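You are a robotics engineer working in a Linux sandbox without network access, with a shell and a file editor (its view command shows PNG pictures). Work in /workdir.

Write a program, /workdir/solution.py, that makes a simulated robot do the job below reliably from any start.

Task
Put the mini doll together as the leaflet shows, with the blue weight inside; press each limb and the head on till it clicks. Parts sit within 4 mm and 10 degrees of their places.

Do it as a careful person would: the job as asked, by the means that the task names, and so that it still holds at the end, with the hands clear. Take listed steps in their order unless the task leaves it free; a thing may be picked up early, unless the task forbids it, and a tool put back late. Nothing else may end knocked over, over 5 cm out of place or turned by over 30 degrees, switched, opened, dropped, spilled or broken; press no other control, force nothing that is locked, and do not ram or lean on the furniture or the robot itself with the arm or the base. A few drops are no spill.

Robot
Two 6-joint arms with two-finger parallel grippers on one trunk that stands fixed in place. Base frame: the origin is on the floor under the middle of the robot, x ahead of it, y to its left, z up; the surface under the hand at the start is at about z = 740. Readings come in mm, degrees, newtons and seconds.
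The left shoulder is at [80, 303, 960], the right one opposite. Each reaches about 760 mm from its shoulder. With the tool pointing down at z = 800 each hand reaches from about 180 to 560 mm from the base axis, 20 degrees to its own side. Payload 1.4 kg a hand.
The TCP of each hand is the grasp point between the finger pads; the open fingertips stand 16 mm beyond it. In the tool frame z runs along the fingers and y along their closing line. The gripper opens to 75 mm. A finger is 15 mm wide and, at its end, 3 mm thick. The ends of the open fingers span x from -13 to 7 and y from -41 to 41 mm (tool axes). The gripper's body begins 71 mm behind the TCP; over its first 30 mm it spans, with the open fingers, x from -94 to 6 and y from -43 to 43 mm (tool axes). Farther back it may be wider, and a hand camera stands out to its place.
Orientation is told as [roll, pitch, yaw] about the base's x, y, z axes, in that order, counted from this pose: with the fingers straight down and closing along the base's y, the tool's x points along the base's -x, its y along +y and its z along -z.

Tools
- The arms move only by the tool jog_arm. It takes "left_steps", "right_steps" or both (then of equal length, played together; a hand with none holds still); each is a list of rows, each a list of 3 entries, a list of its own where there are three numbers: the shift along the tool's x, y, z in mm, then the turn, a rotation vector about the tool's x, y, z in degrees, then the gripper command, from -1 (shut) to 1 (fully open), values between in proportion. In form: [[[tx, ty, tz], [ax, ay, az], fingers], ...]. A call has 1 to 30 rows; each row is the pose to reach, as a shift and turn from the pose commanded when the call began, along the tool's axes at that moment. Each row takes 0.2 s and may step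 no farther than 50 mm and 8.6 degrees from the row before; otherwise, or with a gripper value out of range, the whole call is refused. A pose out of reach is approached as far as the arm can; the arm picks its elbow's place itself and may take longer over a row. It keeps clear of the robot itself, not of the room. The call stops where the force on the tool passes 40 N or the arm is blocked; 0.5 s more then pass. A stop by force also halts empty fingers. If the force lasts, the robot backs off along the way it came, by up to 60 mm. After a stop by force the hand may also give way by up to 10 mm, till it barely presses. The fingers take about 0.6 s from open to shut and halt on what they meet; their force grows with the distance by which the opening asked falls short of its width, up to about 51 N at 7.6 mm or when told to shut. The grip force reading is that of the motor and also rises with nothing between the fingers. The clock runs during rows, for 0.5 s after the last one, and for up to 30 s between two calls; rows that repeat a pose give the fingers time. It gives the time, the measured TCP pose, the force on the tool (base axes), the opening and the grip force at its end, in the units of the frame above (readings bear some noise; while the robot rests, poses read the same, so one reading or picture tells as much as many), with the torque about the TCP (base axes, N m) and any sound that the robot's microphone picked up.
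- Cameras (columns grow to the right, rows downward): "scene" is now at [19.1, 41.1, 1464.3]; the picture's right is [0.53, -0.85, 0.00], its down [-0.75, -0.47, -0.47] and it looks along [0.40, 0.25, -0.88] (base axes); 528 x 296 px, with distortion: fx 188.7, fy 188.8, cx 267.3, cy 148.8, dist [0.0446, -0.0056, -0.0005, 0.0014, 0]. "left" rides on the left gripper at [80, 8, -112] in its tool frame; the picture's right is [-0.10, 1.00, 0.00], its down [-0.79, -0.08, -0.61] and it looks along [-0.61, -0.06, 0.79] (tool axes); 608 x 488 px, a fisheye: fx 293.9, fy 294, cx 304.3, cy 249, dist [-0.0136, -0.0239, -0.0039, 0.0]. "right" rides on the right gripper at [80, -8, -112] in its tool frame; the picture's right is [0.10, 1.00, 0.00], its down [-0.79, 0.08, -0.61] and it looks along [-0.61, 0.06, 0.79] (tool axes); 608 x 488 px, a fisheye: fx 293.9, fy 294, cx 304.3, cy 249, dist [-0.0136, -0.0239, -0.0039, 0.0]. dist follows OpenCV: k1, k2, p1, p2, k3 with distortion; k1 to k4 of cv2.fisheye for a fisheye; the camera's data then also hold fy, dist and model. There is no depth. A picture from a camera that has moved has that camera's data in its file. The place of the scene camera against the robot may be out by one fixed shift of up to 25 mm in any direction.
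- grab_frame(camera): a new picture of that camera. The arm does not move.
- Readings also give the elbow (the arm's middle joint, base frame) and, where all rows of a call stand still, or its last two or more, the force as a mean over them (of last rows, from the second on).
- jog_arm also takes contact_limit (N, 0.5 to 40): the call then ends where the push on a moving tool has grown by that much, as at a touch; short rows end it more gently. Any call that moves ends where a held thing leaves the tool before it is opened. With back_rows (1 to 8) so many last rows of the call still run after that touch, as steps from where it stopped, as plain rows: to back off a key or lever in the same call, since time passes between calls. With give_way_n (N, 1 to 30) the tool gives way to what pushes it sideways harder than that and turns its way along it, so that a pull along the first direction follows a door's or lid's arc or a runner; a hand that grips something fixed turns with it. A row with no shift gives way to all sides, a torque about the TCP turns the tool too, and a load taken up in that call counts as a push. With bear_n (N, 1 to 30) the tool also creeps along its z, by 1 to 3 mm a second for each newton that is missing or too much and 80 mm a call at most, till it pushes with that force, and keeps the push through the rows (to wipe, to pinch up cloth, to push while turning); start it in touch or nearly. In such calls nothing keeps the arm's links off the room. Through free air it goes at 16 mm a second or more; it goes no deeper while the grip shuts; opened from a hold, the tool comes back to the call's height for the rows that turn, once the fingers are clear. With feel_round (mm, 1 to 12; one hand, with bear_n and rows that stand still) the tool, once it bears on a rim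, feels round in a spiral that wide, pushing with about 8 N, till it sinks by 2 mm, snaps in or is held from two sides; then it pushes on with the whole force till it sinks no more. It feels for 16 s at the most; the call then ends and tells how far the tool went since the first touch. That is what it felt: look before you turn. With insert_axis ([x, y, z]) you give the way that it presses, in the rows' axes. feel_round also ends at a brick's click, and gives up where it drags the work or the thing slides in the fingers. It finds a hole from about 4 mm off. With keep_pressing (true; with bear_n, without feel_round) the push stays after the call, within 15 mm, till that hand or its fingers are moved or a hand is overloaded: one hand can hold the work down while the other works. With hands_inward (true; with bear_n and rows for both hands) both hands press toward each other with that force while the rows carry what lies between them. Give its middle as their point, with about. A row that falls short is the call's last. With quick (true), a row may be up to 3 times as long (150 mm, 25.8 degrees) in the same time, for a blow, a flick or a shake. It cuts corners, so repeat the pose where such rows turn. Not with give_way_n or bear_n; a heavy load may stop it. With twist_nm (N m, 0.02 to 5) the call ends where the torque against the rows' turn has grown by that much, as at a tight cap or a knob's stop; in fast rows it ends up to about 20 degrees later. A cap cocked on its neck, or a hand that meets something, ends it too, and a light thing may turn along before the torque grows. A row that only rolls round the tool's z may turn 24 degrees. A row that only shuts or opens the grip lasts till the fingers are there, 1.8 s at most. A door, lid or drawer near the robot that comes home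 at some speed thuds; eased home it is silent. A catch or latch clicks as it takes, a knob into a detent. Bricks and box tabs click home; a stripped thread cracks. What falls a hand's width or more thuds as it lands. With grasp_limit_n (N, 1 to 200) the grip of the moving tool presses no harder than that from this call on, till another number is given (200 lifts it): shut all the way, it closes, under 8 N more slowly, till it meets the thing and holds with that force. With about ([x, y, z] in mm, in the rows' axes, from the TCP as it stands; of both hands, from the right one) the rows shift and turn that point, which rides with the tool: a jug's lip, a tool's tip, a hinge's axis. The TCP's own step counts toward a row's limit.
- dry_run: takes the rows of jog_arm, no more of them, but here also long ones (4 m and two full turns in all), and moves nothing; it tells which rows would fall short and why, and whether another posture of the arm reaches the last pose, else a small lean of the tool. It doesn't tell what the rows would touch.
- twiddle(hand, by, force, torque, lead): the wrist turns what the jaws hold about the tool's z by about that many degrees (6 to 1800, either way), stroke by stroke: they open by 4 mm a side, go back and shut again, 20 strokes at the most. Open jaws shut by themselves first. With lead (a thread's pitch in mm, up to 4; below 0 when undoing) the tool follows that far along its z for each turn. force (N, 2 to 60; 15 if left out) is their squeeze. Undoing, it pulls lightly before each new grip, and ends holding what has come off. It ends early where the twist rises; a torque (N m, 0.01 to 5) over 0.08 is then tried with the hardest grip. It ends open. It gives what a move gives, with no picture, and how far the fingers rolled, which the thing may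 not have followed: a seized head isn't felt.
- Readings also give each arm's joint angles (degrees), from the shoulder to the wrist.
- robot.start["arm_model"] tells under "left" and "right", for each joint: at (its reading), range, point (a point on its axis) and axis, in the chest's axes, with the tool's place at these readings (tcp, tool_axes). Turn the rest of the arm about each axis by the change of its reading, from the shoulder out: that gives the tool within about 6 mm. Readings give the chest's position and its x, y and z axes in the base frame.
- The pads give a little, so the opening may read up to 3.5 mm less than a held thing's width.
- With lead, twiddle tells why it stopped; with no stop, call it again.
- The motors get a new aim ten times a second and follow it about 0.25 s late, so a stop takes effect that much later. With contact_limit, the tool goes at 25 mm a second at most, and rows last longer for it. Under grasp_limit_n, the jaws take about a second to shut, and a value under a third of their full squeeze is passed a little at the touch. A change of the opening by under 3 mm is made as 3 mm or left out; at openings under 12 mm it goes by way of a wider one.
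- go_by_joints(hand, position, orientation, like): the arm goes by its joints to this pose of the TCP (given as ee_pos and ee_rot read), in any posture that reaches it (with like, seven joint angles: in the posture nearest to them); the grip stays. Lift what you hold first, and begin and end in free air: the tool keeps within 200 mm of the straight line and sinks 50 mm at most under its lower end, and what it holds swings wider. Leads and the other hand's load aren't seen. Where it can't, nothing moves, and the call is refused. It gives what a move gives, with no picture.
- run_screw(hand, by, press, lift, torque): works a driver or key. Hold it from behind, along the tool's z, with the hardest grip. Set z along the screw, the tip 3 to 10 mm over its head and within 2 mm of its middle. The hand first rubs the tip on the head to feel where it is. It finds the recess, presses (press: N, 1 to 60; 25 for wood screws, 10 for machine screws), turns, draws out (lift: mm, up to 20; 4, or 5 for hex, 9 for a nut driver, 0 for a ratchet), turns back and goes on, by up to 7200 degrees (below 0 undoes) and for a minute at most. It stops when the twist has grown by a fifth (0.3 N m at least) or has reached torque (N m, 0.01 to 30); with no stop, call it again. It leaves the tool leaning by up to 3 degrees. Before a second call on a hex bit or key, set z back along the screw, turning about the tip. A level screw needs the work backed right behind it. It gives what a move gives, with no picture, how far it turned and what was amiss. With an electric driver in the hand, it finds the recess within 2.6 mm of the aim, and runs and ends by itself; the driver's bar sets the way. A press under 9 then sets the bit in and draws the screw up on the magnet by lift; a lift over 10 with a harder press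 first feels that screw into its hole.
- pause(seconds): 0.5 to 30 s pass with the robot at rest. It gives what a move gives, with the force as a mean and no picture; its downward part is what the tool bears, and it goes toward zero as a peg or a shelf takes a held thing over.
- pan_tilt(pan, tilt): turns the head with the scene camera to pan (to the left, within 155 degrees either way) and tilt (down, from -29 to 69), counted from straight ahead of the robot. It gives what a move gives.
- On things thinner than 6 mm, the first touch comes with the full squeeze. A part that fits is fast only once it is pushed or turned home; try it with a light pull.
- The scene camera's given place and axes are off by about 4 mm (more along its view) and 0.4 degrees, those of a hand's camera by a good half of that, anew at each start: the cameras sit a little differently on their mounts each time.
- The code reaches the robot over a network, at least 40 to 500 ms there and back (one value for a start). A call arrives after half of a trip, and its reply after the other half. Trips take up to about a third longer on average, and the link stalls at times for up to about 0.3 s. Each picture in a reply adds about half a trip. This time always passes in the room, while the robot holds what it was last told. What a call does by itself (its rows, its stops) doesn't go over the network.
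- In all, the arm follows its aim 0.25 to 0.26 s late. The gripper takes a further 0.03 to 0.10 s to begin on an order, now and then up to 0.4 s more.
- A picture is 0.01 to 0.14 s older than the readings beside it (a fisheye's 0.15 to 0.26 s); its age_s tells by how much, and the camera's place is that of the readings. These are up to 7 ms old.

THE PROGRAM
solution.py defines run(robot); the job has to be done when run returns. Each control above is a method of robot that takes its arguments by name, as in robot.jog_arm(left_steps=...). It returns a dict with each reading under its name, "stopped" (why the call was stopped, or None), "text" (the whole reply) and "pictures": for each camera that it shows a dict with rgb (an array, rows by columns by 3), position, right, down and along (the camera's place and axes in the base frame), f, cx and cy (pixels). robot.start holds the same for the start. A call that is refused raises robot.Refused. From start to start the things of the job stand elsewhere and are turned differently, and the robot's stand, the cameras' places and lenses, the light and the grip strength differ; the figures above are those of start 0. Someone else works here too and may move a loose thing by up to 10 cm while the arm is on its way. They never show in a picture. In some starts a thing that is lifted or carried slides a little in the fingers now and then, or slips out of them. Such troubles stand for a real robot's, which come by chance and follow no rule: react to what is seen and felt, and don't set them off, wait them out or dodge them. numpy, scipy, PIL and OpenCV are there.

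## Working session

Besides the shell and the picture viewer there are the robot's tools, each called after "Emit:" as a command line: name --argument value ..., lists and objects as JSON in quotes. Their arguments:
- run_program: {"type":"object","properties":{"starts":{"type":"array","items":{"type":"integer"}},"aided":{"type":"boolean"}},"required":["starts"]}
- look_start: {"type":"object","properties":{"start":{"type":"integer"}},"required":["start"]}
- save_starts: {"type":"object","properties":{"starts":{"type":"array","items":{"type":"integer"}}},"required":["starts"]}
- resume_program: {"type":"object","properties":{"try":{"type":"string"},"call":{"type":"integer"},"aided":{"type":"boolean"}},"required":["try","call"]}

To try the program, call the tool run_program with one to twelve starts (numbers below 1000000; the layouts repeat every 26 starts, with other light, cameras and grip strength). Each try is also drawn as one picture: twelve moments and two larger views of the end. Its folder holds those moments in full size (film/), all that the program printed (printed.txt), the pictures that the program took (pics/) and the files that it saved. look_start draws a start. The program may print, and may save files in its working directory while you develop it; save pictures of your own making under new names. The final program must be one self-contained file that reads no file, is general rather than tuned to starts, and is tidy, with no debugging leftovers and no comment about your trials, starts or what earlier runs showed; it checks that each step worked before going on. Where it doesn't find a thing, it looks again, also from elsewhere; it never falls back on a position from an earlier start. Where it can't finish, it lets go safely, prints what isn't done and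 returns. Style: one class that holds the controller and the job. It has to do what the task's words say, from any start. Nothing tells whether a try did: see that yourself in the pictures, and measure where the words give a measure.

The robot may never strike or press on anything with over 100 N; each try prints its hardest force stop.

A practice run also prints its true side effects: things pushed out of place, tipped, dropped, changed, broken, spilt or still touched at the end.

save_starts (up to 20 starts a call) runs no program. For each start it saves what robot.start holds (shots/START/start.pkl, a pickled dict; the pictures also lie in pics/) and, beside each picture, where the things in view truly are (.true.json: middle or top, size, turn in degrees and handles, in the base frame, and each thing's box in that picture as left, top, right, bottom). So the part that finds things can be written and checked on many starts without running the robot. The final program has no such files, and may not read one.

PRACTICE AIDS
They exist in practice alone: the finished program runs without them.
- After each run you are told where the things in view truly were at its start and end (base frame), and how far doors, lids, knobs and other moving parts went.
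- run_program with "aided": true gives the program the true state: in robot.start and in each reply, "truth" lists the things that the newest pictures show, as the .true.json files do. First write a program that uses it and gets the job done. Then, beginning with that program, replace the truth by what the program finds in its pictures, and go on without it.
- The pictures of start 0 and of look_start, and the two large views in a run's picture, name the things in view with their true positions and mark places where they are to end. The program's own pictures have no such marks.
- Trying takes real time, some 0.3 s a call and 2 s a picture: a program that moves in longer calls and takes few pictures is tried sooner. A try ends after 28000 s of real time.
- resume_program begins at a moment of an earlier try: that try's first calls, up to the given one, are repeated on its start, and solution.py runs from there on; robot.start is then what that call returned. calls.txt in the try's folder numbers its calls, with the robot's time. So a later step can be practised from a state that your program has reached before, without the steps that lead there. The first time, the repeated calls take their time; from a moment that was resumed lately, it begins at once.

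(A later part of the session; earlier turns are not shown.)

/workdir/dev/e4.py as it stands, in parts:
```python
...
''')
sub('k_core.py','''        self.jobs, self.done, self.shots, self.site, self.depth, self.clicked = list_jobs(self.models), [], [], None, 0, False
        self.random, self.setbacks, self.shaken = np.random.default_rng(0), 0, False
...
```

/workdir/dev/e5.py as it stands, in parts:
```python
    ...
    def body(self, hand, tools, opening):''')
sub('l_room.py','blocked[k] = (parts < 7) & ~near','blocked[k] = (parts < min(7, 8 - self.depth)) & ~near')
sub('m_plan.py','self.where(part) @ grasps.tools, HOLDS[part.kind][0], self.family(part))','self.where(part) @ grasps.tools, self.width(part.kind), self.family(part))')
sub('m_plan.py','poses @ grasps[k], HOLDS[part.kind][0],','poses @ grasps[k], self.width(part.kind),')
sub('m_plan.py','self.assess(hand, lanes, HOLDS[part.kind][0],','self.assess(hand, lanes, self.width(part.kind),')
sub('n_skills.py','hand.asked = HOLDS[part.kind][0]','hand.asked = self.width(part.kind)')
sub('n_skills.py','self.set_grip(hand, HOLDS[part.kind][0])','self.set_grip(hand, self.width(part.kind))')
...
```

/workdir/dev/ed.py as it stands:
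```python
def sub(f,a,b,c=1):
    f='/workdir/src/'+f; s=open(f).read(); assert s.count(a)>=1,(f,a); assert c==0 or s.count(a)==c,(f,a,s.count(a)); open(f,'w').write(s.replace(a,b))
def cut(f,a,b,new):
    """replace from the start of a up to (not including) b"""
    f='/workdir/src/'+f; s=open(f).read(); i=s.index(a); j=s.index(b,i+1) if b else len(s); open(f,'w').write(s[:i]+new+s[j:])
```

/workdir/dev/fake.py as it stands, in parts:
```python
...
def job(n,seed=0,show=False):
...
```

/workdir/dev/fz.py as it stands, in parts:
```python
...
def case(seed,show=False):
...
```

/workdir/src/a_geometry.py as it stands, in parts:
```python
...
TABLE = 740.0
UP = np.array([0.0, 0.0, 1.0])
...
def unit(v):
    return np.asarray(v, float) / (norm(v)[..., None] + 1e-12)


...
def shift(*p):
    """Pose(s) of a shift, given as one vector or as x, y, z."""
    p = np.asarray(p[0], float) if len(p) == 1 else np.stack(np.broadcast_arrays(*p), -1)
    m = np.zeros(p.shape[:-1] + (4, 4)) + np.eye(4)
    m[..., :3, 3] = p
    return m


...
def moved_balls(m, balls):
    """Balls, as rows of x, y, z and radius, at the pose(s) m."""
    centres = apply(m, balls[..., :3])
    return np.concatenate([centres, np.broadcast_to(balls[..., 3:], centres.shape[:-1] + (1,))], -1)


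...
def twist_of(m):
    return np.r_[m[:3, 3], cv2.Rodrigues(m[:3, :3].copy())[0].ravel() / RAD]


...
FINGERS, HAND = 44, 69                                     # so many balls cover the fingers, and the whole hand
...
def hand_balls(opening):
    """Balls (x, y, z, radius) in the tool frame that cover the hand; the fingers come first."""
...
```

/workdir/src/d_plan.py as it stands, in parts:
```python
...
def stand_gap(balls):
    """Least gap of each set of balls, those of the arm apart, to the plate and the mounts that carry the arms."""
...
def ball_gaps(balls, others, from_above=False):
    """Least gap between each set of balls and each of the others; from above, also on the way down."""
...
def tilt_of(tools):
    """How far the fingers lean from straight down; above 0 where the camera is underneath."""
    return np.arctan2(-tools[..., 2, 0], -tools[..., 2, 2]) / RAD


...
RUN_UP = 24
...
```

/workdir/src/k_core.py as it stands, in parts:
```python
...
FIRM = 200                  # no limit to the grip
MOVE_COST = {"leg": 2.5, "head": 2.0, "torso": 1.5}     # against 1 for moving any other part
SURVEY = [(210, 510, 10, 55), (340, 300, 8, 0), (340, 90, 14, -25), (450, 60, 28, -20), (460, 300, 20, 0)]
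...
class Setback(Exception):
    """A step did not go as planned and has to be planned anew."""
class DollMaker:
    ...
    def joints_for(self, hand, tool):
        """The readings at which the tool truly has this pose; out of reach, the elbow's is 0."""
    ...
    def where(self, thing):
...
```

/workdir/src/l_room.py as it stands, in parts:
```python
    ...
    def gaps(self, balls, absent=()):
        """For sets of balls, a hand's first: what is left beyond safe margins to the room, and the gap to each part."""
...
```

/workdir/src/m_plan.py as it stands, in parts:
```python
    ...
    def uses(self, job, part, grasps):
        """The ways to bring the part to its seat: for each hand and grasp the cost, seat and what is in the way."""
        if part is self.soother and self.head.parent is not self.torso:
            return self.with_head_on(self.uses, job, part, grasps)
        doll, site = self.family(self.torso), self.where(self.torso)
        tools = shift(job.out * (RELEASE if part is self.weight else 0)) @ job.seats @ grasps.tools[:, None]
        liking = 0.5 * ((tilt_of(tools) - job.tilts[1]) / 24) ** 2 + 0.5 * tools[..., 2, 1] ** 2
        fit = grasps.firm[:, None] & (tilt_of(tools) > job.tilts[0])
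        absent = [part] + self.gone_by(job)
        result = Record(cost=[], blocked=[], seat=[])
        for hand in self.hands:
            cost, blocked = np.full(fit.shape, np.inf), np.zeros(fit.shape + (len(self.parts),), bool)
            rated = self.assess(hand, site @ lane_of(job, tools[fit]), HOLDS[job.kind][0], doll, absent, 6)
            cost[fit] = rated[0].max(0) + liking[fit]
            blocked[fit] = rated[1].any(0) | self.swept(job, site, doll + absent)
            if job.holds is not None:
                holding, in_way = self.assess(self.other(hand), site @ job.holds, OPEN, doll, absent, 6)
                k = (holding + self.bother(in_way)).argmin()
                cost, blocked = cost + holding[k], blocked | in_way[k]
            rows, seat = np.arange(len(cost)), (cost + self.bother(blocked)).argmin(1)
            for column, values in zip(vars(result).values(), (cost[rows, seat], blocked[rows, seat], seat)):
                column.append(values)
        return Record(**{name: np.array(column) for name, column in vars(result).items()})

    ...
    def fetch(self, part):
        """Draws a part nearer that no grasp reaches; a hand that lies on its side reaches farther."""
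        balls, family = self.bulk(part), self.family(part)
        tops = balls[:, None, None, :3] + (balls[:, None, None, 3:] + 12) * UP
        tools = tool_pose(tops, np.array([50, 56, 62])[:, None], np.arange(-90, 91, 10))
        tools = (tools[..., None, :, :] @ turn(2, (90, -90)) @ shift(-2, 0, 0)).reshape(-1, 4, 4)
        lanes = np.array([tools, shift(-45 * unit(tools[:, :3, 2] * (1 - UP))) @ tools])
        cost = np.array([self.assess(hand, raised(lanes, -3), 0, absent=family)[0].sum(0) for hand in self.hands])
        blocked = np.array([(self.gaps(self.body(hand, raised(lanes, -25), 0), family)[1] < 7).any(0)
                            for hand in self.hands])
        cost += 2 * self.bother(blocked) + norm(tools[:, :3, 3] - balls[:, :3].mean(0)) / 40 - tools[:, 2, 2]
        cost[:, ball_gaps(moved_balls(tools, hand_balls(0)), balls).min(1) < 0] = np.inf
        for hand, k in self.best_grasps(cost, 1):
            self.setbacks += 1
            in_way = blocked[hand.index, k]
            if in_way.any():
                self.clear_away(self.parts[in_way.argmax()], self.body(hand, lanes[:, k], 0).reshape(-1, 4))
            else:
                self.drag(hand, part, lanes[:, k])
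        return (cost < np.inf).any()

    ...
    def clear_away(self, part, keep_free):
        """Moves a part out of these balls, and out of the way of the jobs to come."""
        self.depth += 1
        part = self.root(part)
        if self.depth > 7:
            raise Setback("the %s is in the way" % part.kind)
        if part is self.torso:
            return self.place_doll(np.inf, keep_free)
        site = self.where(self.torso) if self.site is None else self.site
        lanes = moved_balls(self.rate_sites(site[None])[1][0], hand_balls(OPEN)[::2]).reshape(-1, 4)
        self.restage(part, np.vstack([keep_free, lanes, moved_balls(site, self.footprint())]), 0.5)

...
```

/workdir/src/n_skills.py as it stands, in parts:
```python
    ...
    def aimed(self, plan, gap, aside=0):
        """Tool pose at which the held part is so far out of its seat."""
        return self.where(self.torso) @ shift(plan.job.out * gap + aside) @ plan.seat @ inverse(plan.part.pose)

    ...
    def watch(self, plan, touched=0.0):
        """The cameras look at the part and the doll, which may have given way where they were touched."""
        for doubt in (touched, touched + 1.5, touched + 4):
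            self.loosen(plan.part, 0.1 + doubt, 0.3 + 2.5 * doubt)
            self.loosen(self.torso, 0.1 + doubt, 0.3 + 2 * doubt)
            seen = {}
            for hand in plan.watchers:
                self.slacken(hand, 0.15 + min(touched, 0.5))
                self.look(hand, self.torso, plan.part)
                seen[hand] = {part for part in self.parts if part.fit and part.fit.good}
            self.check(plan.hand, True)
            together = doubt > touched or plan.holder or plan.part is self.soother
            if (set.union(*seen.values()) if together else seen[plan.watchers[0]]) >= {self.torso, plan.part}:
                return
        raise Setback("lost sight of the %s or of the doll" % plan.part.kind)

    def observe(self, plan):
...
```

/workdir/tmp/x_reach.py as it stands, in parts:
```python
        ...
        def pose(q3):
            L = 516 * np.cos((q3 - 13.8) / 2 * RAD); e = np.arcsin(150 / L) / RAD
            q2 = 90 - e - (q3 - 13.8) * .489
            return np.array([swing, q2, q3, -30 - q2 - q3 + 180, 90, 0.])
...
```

View /workdir/tmp/a.png

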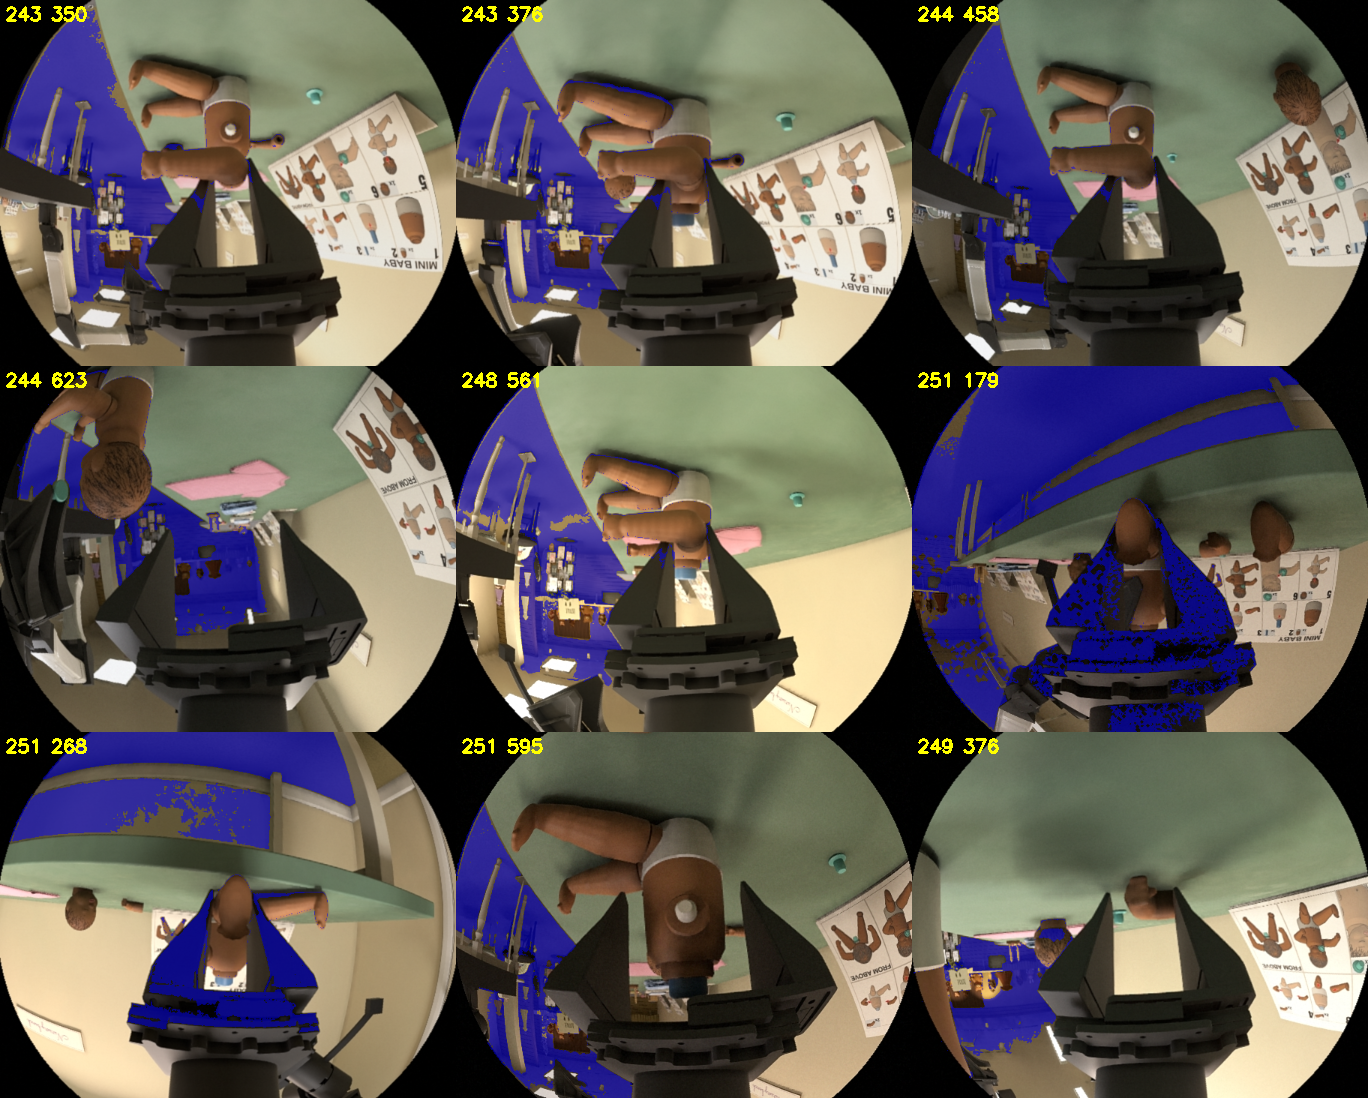

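```bash
cd /workdir/dev; export OMP_NUM_THREADS=1 OPENBLAS_NUM_THREADS=1
python3 - <<'E'
from ed import *
f='n_skills.py'
sub(f,'''        raise Setback("lost sight of the %s or of the doll" % plan.part.kind)
''','''        fit = plan.part.fit
        if self.torso not in set.union(*seen.values()) or not (fit and fit.match > 0.35 and fit.oddness < 10):
            raise Setback("lost sight of the %s or of the doll" % plan.part.kind)
''')
E
cat ../tmp/fz0.txt | grep -v '^ok' ; wc -l ../tmp/fz0.txt; cat fake.py
```

```text
FAIL 62 L11 weight~ at 402,-55 gap -1 172s sb6  [the weight is in the way]
78 ../tmp/fz0.txt
from off import *
import time,traceback
class Fake(DollMaker):
    def setup(s,n,seed=0):
        s.room,poses=pickle.load(open('/workdir/tmp/room%d.pkl'%n,'rb')); s.log=[]; s.n=n; s.film=[]; s.random=np.random.default_rng(seed); s.calls=0; s.looks=0
        T=truth(n); d=np.median([min((p[:3,3]-P[:3,3] for k,P in T),key=norm) for p in poses if p is not None],0)*(1,1,0)
        for p,P in zip(s.parts,poses):
            if P is None: P=shift(d)@max((Q for k,Q in T if k==p.kind),key=lambda Q:min(norm(Q[:3,3]+d-x[:3,3]) for x in poses if x is not None))
            P=shift(P[0,3],P[1,3],TABLE)@turn(2,azimuth(P[:3,0]))@REST[p.kind]; s.assume(p,None,P,1,1)
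        for h in s.hands: h.q=s.joints_for(h,s.home(h)); h.command=forward(h.name,h.q); h.parked=True; h.adrift=False; h.band*=0; h.view=Record(focal=np.array([294., 294]), centre=np.array([304., 246]), lens=[0, -.0039, -.0239, -.0136, 1], green=np.zeros((488, 608)))
    def survey(s): pass
    def refresh_map(s): pass
    def put_on_table(s,part):
        P=s.where(part)
        if (P@inverse(REST[part.kind]))[2,2]>.9: part.pose=shift(P[0,3],P[1,3],TABLE)@turn(2,azimuth(P[:3,0]))@REST[part.kind]
    def look(s,hand,*w,**k):
        s.looks+=1
        for p in s.parts: p.fit=Record(good=True)
        return True
    def follow(s,hand,path,learn=True,extra=0):
        s.calls+=1; m=joint_margin(path).min()
        if m<0: s.log.append('LIMIT%.0f'%m)
        hand.q=path[-1].copy(); hand.command=forward(hand.name,hand.q); hand.opening=hand.asked or hand.opening; return True
    def play(s,plans,**o): s.clicked=True; return True
    def watch(s,plan,t=0):
        s.looks+=2
        pass
    def strain(s,*a): return np.zeros(6)
    def set_grip(s,hand,o,*a,**k): hand.opening=o or max(hand.asked-26,8); hand.asked=o; return True
    def shot(s): s.film.append(([(p.kind,moved_balls(s.where(p),p.model.balls)) for p in s.known()],[s.body(h,s.where(h),h.opening) for h in s.hands],s.log[-1]))
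    def pick(s,hand,part,grasp):
        s.log.append('%s:%s(%d)'%(hand.name[0].upper(),part.kind.replace('left ','l').replace('right ','r'),round(float(tilt_of(s.where(part)@grasp))))); super().pick(hand,part,grasp); s.shot()
    def put_down(s,hand,part,st):
        s.log[-1]+='>%d,%d,%d'%(st[0,3],st[1,3],azimuth(st[:3,0])); super().put_down(hand,part,st); s.shot()
    def engage(s,plan):
        super().engage(plan); s.log[-1]+='*%d%s'%(tilt_of(s.where(plan.hand)),'' if len(plan.watchers)>1 else ' NOOBS'); s.shot()
        g=ball_gaps(*[s.body(h,s.where(h),h.opening) for h in s.hands]).min()
        if g<10: s.log.append('ARMS%.0f'%g)
    def hold(s,plan):
        super().hold(plan)
        if plan.part is s.soother:
            t=inverse(s.where(s.torso))@s.where(plan.holder)
            s.log.append('HOLD(tilt%d head%d apart%.0f)'%(tilt_of(t),azimuth(t[:3,1])-90,ball_gaps(s.body(plan.holder,s.where(plan.holder),56),s.body(plan.hand,s.aimed(plan,0),10)).min()))
    def route(s,hand,goal):
        path=super().route(hand,goal); c=s.clearance(hand,path).min()
        if c<3:
            cs=s.clearance(hand,path); k=cs.argmin(); b=s.body(hand,forward(hand.name,path[k]),hand.opening if s.held(hand) else hand.asked); room,parts=s.gaps(b,s.family(s.held(hand)) if s.held(hand) else ()); o=s.other(hand)
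            s.log.append('CLOSE%.0f[%s %d/%d room%.0f %s%.0f arms%.0f]'%(c,hand.name[0],k,len(path),room,s.parts[parts.argmin()].kind,parts.min(),ball_gaps(b,s.body(o,s.where(o),o.opening)).min()))
        return path
def draw(s):
    ims=[]
    for parts,hands,name in s.film:
        r=s.room; im=cv2.resize(np.dstack([(r.tall<0)*155,(r.edge>0)*60+r.flat*30,r.flat*(r.edge<=0)*100]).astype(np.uint8)[10:95,45:145],None,fx=4,fy=4,interpolation=0)
        def circ(b,c,t): 
            for x,y,z,q in b: cv2.circle(im,(int((y+455)*.4),int((x+5)*.4)),int(q*.4),c,t)
        for k,b in parts: circ(b,{'weight':(255,100,0),'soother':(255,255,0),'torso':(255,255,255),'head':(50,80,160)}.get(k,(120,160,255)),-1)
        for b in hands: circ(b[::2],(160,160,160),1)
        ims.append(im[::-1,::-1].copy())
    sheet(ims,[f[2] for f in s.film],n=5)
def job(n,seed=0,show=False):
    s=maker(survey_replies(0)[0],Fake); s.setup(n,seed); t=time.time()
    try:
        for i in range(24):
            if not s.jobs: break
            plan=s.prepare()
            if plan:
                s.assemble(plan)
                for p in s.parts: p.moves=0
    except Setback as e:
        s.log.append('SETBACK %s'%e)
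        if show: traceback.print_exc()
    print('%2d %3.0fs moves %d left %d |'%(n,time.time()-t,sum('>' in l for l in s.log),len(s.jobs)),' '.join(s.log),flush=True)
    if show: draw(s); print(s.calls,s.looks)
    return s
def j2(n): job(n%26,n//26)
if __name__=='__main__':
    if len(sys.argv)==2: job(int(sys.argv[1])%26,int(sys.argv[1])//26,True)
    else:
        from multiprocessing import Pool
        Pool(2).map(j2,[int(a) for a in sys.argv[1:]] or range(26),1)
```

```bash
cd /workdir/dev; export OMP_NUM_THREADS=1 OPENBLAS_NUM_THREADS=1
cat > fz2.py <<'E'
import fz
from fz import *
class D(Drop):
    def clear_away(s,part,kf):
        print('  '*s.depth,'clear',part.kind,np.round(s.where(part)[:2,3]),flush=True); return super().clear_away(part,kf)
    def prepare(s):
        print([(p.kind,np.round(twist_of(s.where(p))).tolist()) for p in s.parts]); return super().prepare()
fz.Drop=D
case(int(sys.argv[1]),True)
E
timeout 70 python3 fz2.py 62 2>&1 | grep -v '^ *File\|^    [a-z~^]' | head -24
```

```text
[('torso', [465.0, -92.0, 740.0, 0.0, 0.0, -165.0]), ('head', [556.0, -162.0, 740.0, 0.0, 0.0, 165.0]), ('weight', [435.0, -32.0, 750.0, 107.0, 35.0, -107.0]), ('leg', [574.0, 301.0, 754.0, 0.0, 0.0, 151.0]), ('leg', [413.0, -18.0, 754.0, 0.0, 0.0, -144.0]), ('left arm', [627.0, 81.0, 752.0, 5.0, 1.0, -76.0]), ('right arm', [502.0, 150.0, 752.0, -6.0, -1.0, 113.0]), ('soother', [349.0, 114.0, 740.0, 0.0, 0.0, -1.0])]
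 clear leg [413. -18.]
   clear weight [435. -32.]
     clear leg [413. -18.]
       clear weight [435. -32.]
         clear leg [413. -18.]
           clear weight [435. -32.]
             clear leg [413. -18.]
               clear weight [435. -32.]
Traceback (most recent call last):
off.Setback: the weight is in the way
[('torso', [465.0, -92.0, 740.0, 0.0, 0.0, -165.0]), ('head', [556.0, -162.0, 740.0, 0.0, 0.0, 165.0]), ('weight', [435.0, -32.0, 750.0, 107.0, 35.0, -107.0]), ('leg', [574.0, 301.0, 754.0, 0.0, 0.0, 151.0]), ('leg', [413.0, -18.0, 754.0, 0.0, 0.0, -144.0]), ('left arm', [627.0, 81.0, 752.0, 5.0, 1.0, -76.0]), ('right arm', [502.0, 150.0, 752.0, -6.0, -1.0, 113.0]), ('soother', [349.0, 114.0, 740.0, 0.0, 0.0, -1.0])]
 clear leg [413. -18.]
   clear weight [435. -32.]
     clear leg [413. -18.]
```

```bash
cd /workdir/dev; export OMP_NUM_THREADS=1 OPENBLAS_NUM_THREADS=1
python3 - <<'E'
from ed import *
f='m_plan.py'
sub(f,'''        """Draws a part nearer that no grasp reaches; a hand that lies on its side reaches farther."""''',
'''        """Draws a part nearer that no grasp reaches or has room for; a hand that lies on its side reaches farther."""''')
sub(f,'''        lanes = np.array([tools, shift(-45 * unit(tools[:, :3, 2] * (1 - UP))) @ tools])
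''','''        pulls = shift(-45 * unit(tools[:, :3, 2] * (1 - UP)))
        lanes = np.array([tools, pulls @ tools])
''')
sub(f,'''        cost[:, ball_gaps(moved_balls(tools, hand_balls(0)), balls).min(1) < 0] = np.inf
''','''        cost += np.clip(2 - self.gaps(moved_balls(pulls, balls), family)[1].min(1) / 10, 0, 4)
        cost[:, ball_gaps(moved_balls(tools, hand_balls(0)), balls).min(1) < 0] = np.inf
''')
sub(f,'''            if in_way.any():
                self.clear_away(self.parts[in_way.argmax()], self.body''','''            if in_way.any() and self.depth < CHAIN:
                self.clear_away(self.parts[in_way.argmax()], self.body''')
sub(f,'''        if self.depth > 7:
            raise Setback("the %s is in the way" % part.kind)
        if part is self.torso:
''','''        if self.depth >= CHAIN and part is not self.torso and self.setbacks > 1 and self.fetch(part):
            return
        if self.depth > CHAIN:
            raise Setback("the %s is in the way" % part.kind)
        if part is self.torso:
''')
sub('k_core.py','''MOVE_COST = {''','''CHAIN = 7                   # so many parts may be in each other's way in turn
MOVE_COST = {''')
E
timeout 300 python3 fz.py list 62 9 12 2>&1 | tail; cat ../tmp/fz0.txt | grep -v '^ok' ; wc -l ../tmp/fz0.txt
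```

```text
ok   9 L10 right arm at 717,313 gap 74 4s sb4  [no way to move the right arm] DRAG:right arm L:rarm(40) CLOSE3[l 11/14 room3 right arm68 arms526]>538,333,-98 CLOSE-7[l 0/41 room9 head76 arms526] LIMIT-2
ok   12 L15 leg~ at 660,63 gap 1 74s sb5  [no way to move the leg] DRAG:leg L:leg(52)>469,-32,123 L:torso(24)>538,139,175 R:leg(56)>484,-50,-85
ok   62 L11 weight~ at 402,-55 gap -1 125s sb3  [the weight is in the way] DRAG:leg R:weight(40)>458,-192,102
FAIL 62 L11 weight~ at 402,-55 gap -1 172s sb6  [the weight is in the way]
100 ../tmp/fz0.txt
```

```bash
cd /workdir/dev; cat ../tmp/fz0.txt | grep -v '^ok' ; wc -l ../tmp/fz0.txt; grep -n CHAIN ../src/*.py; ps aux | grep fz.py | head -3
```

```text
FAIL 62 L11 weight~ at 402,-55 gap -1 172s sb6  [the weight is in the way]
FAIL 89 L22 weight~ at 589,-80 gap -1 176s sb6  [the weight is in the way]
120 ../tmp/fz0.txt
../src/k_core.py:12:CHAIN = 7                   # so many parts may be in each other's way in turn
../src/m_plan.py:192:            if in_way.any() and self.depth < CHAIN:
../src/m_plan.py:240:        if self.depth >= CHAIN and part is not self.torso and self.setbacks > 1 and self.fetch(part):
../src/m_plan.py:242:        if self.depth > CHAIN:
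agent    23224  0.0  0.0   4320  2652 ?        S    21:43   0:00 grep fz.py
```

```bash
cd /workdir/dev; export OMP_NUM_THREADS=1 OPENBLAS_NUM_THREADS=1; (timeout 300 python3 fz.py list 89 2>&1 | tail -3) & timeout 280 python3 fake.py 93 2>&1 | tail -12;  timeout 200 python3 fake.py 100 2>&1 | tail -12; wait; grep 'sb[2-9]' ../tmp/fz0.txt | cut -c1-260
```

```text
  File "/workdir/dev/fake.py", line 65, in job
    plan=s.prepare()
  File "all", line 2049, in prepare
  File "all", line 1958, in restage
  File "all", line 1897, in move
  File "/workdir/dev/fake.py", line 34, in put_down
    s.log[-1]+='>%d,%d,%d'%(st[0,3],st[1,3],azimuth(st[:3,0])); super().put_down(hand,part,st); s.shot()
                                                                ~~~~~~~~~~~~~~~~^^^^^^^^^^^^^^
  File "all", line 2135, in put_down
off.Setback: no room to set the left arm down
15  27s moves 3 left 4 | L:torso(-8)>529,49,177 L:weight(52)*51 L:leg(48)*47 L:leg(32)>564,172,-162 R:leg(48)*47 R:larm(48)>593,-36,-122 SETBACK no room to set the left arm down
81 87
Traceback (most recent call last):
  File "/workdir/dev/fake.py", line 67, in job
    s.assemble(plan)
    ~~~~~~~~~~^^^^^^
  File "all", line 2307, in assemble
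  File "all", line 2182, in check_grasp
off.Setback: the soother has slid in the fingers
22  29s moves 3 left 1 | R:torso(24)>472,-206,178 L:weight(52)*51 L:leg(48)*48 R:leg(44)*43 CLOSE2[l 5/8 room101 weight39 arms12] L:rarm(48)*44 R:larm(32)>613,-78,-103 R:larm(48)*44 L:head(24)>492,-23,-18 R:head(16)*15 L:soother(52) SETBACK the soother has slid in the fingers
140 162
ok   89 L22 weight~ at 589,-80 gap -1 67s sb3  [the weight is in the way] DRAG:left arm R:weight(52)>455,54,-37
ok   9 L10 right arm at 717,313 gap 74 2s sb4  [no way to move the right arm] DRAG:right arm L:rarm(40) CLOSE3[l 11/14 room3 right arm68 arms526]>538,333,-98 CLOSE-7[l 0/41 room9 head76 arms526] LIMIT-2
ok   12 L15 leg~ at 660,63 gap 1 46s sb5  [no way to move the leg] DRAG:leg L:leg(52)>469,-32,123 L:torso(24)>538,139,175 R:leg(56)>484,-50,-85
ok   70 L16 left arm~ at 620,-45 gap 104 2s sb2  L:larm(52)>581,-14,-105 LIMIT-21 [no room to set the left arm down] L:larm(-32)>559,35,-95 LIMIT-21
FAIL 62 L11 weight~ at 402,-55 gap -1 172s sb6  [the weight is in the way]
ok   76 L14 weight~ at 651,-150 gap -1 78s sb6  [no way to move the weight] DRAG:weight R:weight(44)>468,-222,-80 LIMIT-0 [no room to set the weight down] R:weight(45)>497,-278,44 LIMIT-0 R:weight(24)>459,-220,-78 R:weight(-24)>499,-250,47
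FAIL 89 L22 weight~ at 589,-80 gap -1 176s sb6  [the weight is in the way]
```

```bash
cd /workdir/dev; export OMP_NUM_THREADS=1 OPENBLAS_NUM_THREADS=1
cat > f5.py <<'E'
import fake
from fake import *
class F(Fake):
    def spare(s,hand,tools,opening,absent):
        r=super().spare(hand,tools,opening,absent)
        if r<0:
            room,parts=s.gaps(s.body(hand,tools,opening),absent); print('room',room,'parts',np.round(parts),'q',np.round(s.joints_for(hand,tools)),'open',opening,'tilt',tilt_of(tools))
            b=s.body(hand,tools,opening); print('low',(b[...,2]-b[...,3]-TABLE)[...,:FINGERS].min(-1),(b[...,2]-b[...,3]-TABLE)[...,FINGERS:HAND].min(-1),'stand',stand_gap(b))
        return r
    def check_grasp(s,plan,a):
        lane=np.array([s.aimed(plan,g) for g in (0,plan.job.entry+RUN_UP)])
        if plan.part is s.soother: print('soo',np.round(s.joints_for(plan.hand,lane)),tilt_of(lane),np.round(twist_of(plan.part.pose@plan.grasp),1))
        return super().check_grasp(plan,a)
fake.Fake=F
n=int(sys.argv[1]); job(n%26,n//26)
E
timeout 200 python3 f5.py 93 2>&1 | tail -12 & timeout 200 python3 f5.py 100 2>&1 | tail -12; wait
```

```text
room 5.574875685020629 parts [ 12.  69.  32.  70.  -6.  inf 232. 100.] q [ 34.  55.  84.   5. 124.  38.] open 16 tilt 49.37482177650137
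low 6.574875685020629 12.290947171908215 stand 229.40225488944174
15  28s moves 3 left 4 | L:torso(-8)>529,49,177 L:weight(52)*51 L:leg(48)*47 L:leg(32)>564,172,-162 R:leg(48)*47 R:larm(48)>593,-36,-122 SETBACK no room to set the left arm down
soo [[ 61.  65. 102. -77.  97. -90.]
 [ 64.  64. 106. -80. 100. -90.]] [-157.88 -157.88] [ 0.  0. -0.  0.  0.  0.]
22  30s moves 3 left 1 | R:torso(24)>472,-206,178 L:weight(52)*51 L:leg(48)*48 R:leg(44)*43 CLOSE2[l 5/8 room101 weight39 arms12] L:rarm(48)*44 R:larm(32)>613,-78,-103 R:larm(48)*44 L:head(24)>492,-23,-18 R:head(16)*15 L:soother(52) SETBACK the soother has slid in the fingers
```

```bash
cd /workdir/dev; export OMP_NUM_THREADS=1 OPENBLAS_NUM_THREADS=1
python3 - <<'E'
from ed import *
f='m_plan.py'
sub(f,"fit = grasps.firm[:, None] & (tilt_of(tools) > job.tilts[0])","fit = grasps.firm[:, None] & (tilt_of(tools) > job.tilts[0]) & (np.abs(tools[..., 2, 1]) < 0.9)")
E
grep -h "slid in\|no room to set" ../runs/07[0-2]*/printed.txt | sort | uniq -c; timeout 560 python3 fake.py $(seq 78 103) 2>&1 | cut -c1-250
```

```text
      1 Setback: the leg has slid in the fingers
      1 Setback: the right arm has slid in the fingers
      1 no room to set the soother down | The doll is put together.
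      1 the left hand was stopped; no room to set the torso down; no room to set the torso down | The doll is put together.
      1 the left hand was stopped; no way to move the right arm; no way to move the right arm; no way to move the right arm; no way to move the right arm; the right arm slipped out; no room to set the right arm down | The doll is put together.
      1 the left hand was stopped; the leg has slid in the fingers | The doll is put together.
      1 the weight has slid in the fingers | The doll is put together.
      1 the weight has slid in the fingers; no room to set the left arm down; the left arm has slid in the fingers | The doll is put together.
 0  26s moves 2 left 0 | R:torso(24)>475,-95,-163 L:weight(40)*40 R:leg(48)*48 L:leg(48)*48 L:rarm(48)*44 L:larm(32)>399,117,-114 R:larm(48)*44 L:head(40)*39 R:soother(-24) HOLD(tilt56 head89 apart89)*65
 1  36s moves 4 left 0 | L:torso(8)>458,139,-173 L:weight(16)*16 R:leg(48)*48 R:leg(32)>569,-68,178 L:leg(48)*47 L:rarm(48)*44 R:larm(24)>522,50,-96 R:larm(48)*44 L:soother(40)>520,-58,-45 R:head(40)*39 R:soother(-24) HOLD(tilt56 head-269 apart89)*66
 2  30s moves 5 left 0 | L:torso(24)>491,79,161 L:weight(40)*39 R:leg(48)*48 L:soother(24)>466,213,-2 L:leg(48)*48 R:larm(24)>639,-147,-127 R:larm(48)*44 L:rarm(32)>670,225,126 L:rarm(48)*44 R:head(24)>496,-57,119 L:head(24)*23 L:soother(-24) HOLD(ti
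 4  28s moves 3 left 0 | L:torso(32)>472,-111,-178 L:weight(40)*40 L:leg(48)*48 R:leg(48)*47 L:rarm(48)*44 L:larm(32)>444,186,-124 R:larm(48)*43 L:soother(32)>433,68,3 L:head(48)*48 L:soother(-24) HOLD(tilt55 head-89 apart87)*66
 3  51s moves 5 left 0 | L:torso(24)>443,193,-175 L:weight(16)*16 L:leg(0)>323,188,-106 R:leg(48)*47 L:torso(24)>460,168,-169 L:leg(24)>308,-117,47 L:leg(44)*43 CLOSE2[r 13/14 room15 weight39 arms12] R:larm(48)*44 R:rarm(24)>405,-21,133 L:rarm(48)*44
 5  29s moves 4 left 0 | L:torso(16)>473,84,175 L:weight(16)*15 R:leg(48)*48 L:leg(48)*48 L:rarm(48)*44 R:larm(48)>565,22,-93 R:larm(48)*44 R:head(56)>511,-36,101 R:soother(40)>566,-111,44 L:head(24)*24 R:soother(-24) HOLD(tilt43 head-255 apart84)*66
 6  36s moves 3 left 0 | R:torso(24)>454,-26,169 L:weight(24)*24 R:leg(48)*47 L:leg(16)>345,16,94 L:leg(48)*48 L:rarm(48)*44 R:head(32)>423,136,92 R:larm(48)*44 L:head(24)*23 L:soother(-24) HOLD(tilt56 head-89 apart89)*65
 7  33s moves 5 left 0 | L:torso(24)>531,64,-175 L:weight(60)>612,120,-30 L:weight(32)*31 R:leg(48)*47 L:leg(48)*47 R:larm(48)>610,-143,-104 R:larm(48)*44 L:rarm(32)>636,197,128 L:rarm(48)*44 R:soother(32)>532,-80,-63 R:head(44)*43 R:soother(-24) HOL
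 8  30s moves 4 left 0 | L:torso(24)>498,166,174 L:weight(16)*16 R:leg(48)*48 L:leg(48)*48 L:larm(40)>620,8,-127 R:larm(48)*44 L:rarm(40)>655,155,131 L:rarm(48)*44 R:head(32)>512,-9,-126 L:head(24)*23 R:soother(-24) HOLD(tilt55 head-255 apart82)*66
 9  27s moves 4 left 0 | R:torso(44)>532,54,-171 L:weight(32)*31 L:leg(48)*48 R:head(24)>562,-287,-166 R:leg(48)*47 L:rarm(48)*44 R:larm(32)>616,-43,-117 R:larm(48)*44 L:soother(44)>558,-87,34 R:head(40)*39 R:soother(-24) HOLD(tilt56 head-255 apart82
10  30s moves 4 left 0 | R:torso(40)>488,-99,174 L:weight(40)*39 R:leg(48)*48 L:leg(48)*47 R:larm(48)*44 L:rarm(32)>621,353,164 L:rarm(48)*44 L:head(32)>483,51,-86 R:soother(44)>483,174,-23 R:head(24)*23 L:soother(-24) HOLD(tilt55 head-89 apart89)*65
11  23s moves 2 left 0 | L:torso(32)>464,-91,-164 R:weight(24)*23 R:leg(48)*48 L:leg(48)*48 L:rarm(48)*44 L:larm(48)>601,96,-138 R:larm(48)*44 R:head(16)*16 L:soother(-24) HOLD(tilt55 head-104 apart82)*66
12  35s moves 3 left 0 | L:torso(24)>456,188,177 L:weight(24)*24 R:leg(44)*43 CLOSE2[l 13/16 room97 weight39 arms12] L:leg(44)*44 CLOSE2[r 10/11 room100 weight39 arms12] L:larm(32)>461,-79,-85 R:larm(48)*44 L:rarm(44) CLOSE0[l 27/29 room0 weight60 ar
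13  28s moves 5 left 0 | L:torso(32)>520,-24,-179 R:weight(52)*52 R:leg(48)*48 L:leg(48)*48 R:larm(32)>622,-127,-134 R:larm(48)*44 L:rarm(32)>610,107,125 L:rarm(48)*44 R:head(40)>612,-263,-115 R:soother(52)>570,126,0 R:head(32)*31 L:soother(-24) HOLD
14  32s moves 5 left 0 | R:torso(24)>520,-150,-170 L:weight(64)>550,-78,-28 R:weight(24)*24 L:leg(48)*48 R:leg(48)*47 R:larm(48)>559,-238,-97 R:larm(48)*44 L:rarm(32)>619,148,109 L:rarm(48)*44 R:soother(44)>472,0,-84 R:head(60)*60 L:soother(-16) HOLD
15  29s moves 3 left 4 | L:torso(-8)>529,49,177 L:weight(52)*51 L:leg(48)*47 L:leg(32)>564,172,-162 R:leg(48)*47 R:larm(48)>593,-36,-122 SETBACK no room to set the left arm down
17  18s moves 3 left 0 | L:torso(16)>470,36,175 L:weight(56)*56 R:leg(48)*48 L:leg(48)*47 L:rarm(48)*44 R:larm(40)>546,-64,-117 R:larm(48)*44 L:soother(52)>536,189,18 R:head(24)*23 L:soother(-24) HOLD(tilt55 head-89 apart89)*66
16  29s moves 2 left 0 | L:torso(24)>462,82,175 L:weight(16)*16 R:leg(48)*48 L:leg(48)*48 L:rarm(48) CLOSE2[l 11/13 room2 right arm69 arms519] CLOSE2[l 0/27 room2 torso123 arms518]*44 R:larm(24)>592,-16,-110 R:larm(48)*44 R:head(56)*56 R:soother(-24)
18  28s moves 4 left 0 | R:torso(40)>481,117,-172 L:weight(24)*23 R:leg(48)*47 L:leg(48)*48 R:larm(44)>550,-50,-122 R:larm(48)*44 L:rarm(24)>583,257,136 L:rarm(48)*44 R:head(24)>489,-62,-115 L:head(24)*23 L:soother(-24) HOLD(tilt55 head-119 apart71)*
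19  34s moves 5 left 0 | L:torso(24)>473,106,172 L:weight(16)*16 L:leg(48)*48 L:leg(24)>455,294,-132 R:leg(48)*47 R:larm(32)>555,-53,-136 R:larm(48)*44 L:rarm(24)>578,178,117 L:rarm(48)*44 R:soother(44)>489,-90,-133 CLOSE1[r 0/68 room52 left arm7 arm
20  31s moves 3 left 0 | L:torso(24)>456,140,174 L:weight(16)*16 R:leg(48)*47 L:torso(24)>446,0,167 L:leg(48)*48 R:larm(48)*44 L:rarm(48)*44 L:head(32)>504,129,82 L:head(16)*15 L:soother(-24) HOLD(tilt56 head-89 apart89)*66
21  27s moves 4 left 0 | L:torso(24)>522,139,179 L:weight(24)*24 R:leg(48)*47 L:leg(48)*48 R:larm(48)>612,-2,-110 R:larm(48)*44 L:rarm(40)>655,272,125 L:rarm(48)*44 R:soother(44)>536,-39,-67 R:head(48)*47 R:soother(-24) HOLD(tilt55 head-254 apart82)*
22  34s moves 4 left 0 | R:torso(24)>472,-206,178 L:weight(52)*51 L:leg(48)*48 R:leg(44)*43 CLOSE2[l 5/8 room101 weight39 arms12] L:rarm(48)*44 R:larm(32)>613,-78,-103 R:larm(48)*44 L:head(24)>492,-23,-18 L:soother(40)>562,76,-62 R:head(16)*15 L:soot
24  26s moves 2 left 0 | L:torso(24)>508,135,172 L:weight(16)*16 L:leg(48)*48 R:leg(48)*48 L:rarm(48)*44 R:larm(48)*44 L:soother(44)>490,-4,-25 L:head(24)*23 R:soother(-24) HOLD(tilt43 head-240 apart73)*66
23  56s moves 5 left 0 | L:torso(24)>479,24,-160 L:weight(-8)>365,223,-45 L:weight(24)*23 R:leg(48)*47 L:leg(16)>302,352,-110 L:leg(48)*48 L:larm(40) CLOSE0[l 13/14 room0 left arm69 arms529]>333,258,-74 CLOSE0[l 0/19 room0 right arm50 arms529] R:larm
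25  24s moves 2 left 0 | R:torso(24)>489,-163,-174 L:weight(48)*47 R:leg(48)*48 L:leg(48)*48 L:rarm(48)*44 R:larm(24)>566,-30,-94 R:larm(48)*44 R:head(40)*39 L:soother(-24) HOLD(tilt55 head-104 apart82)*66
```

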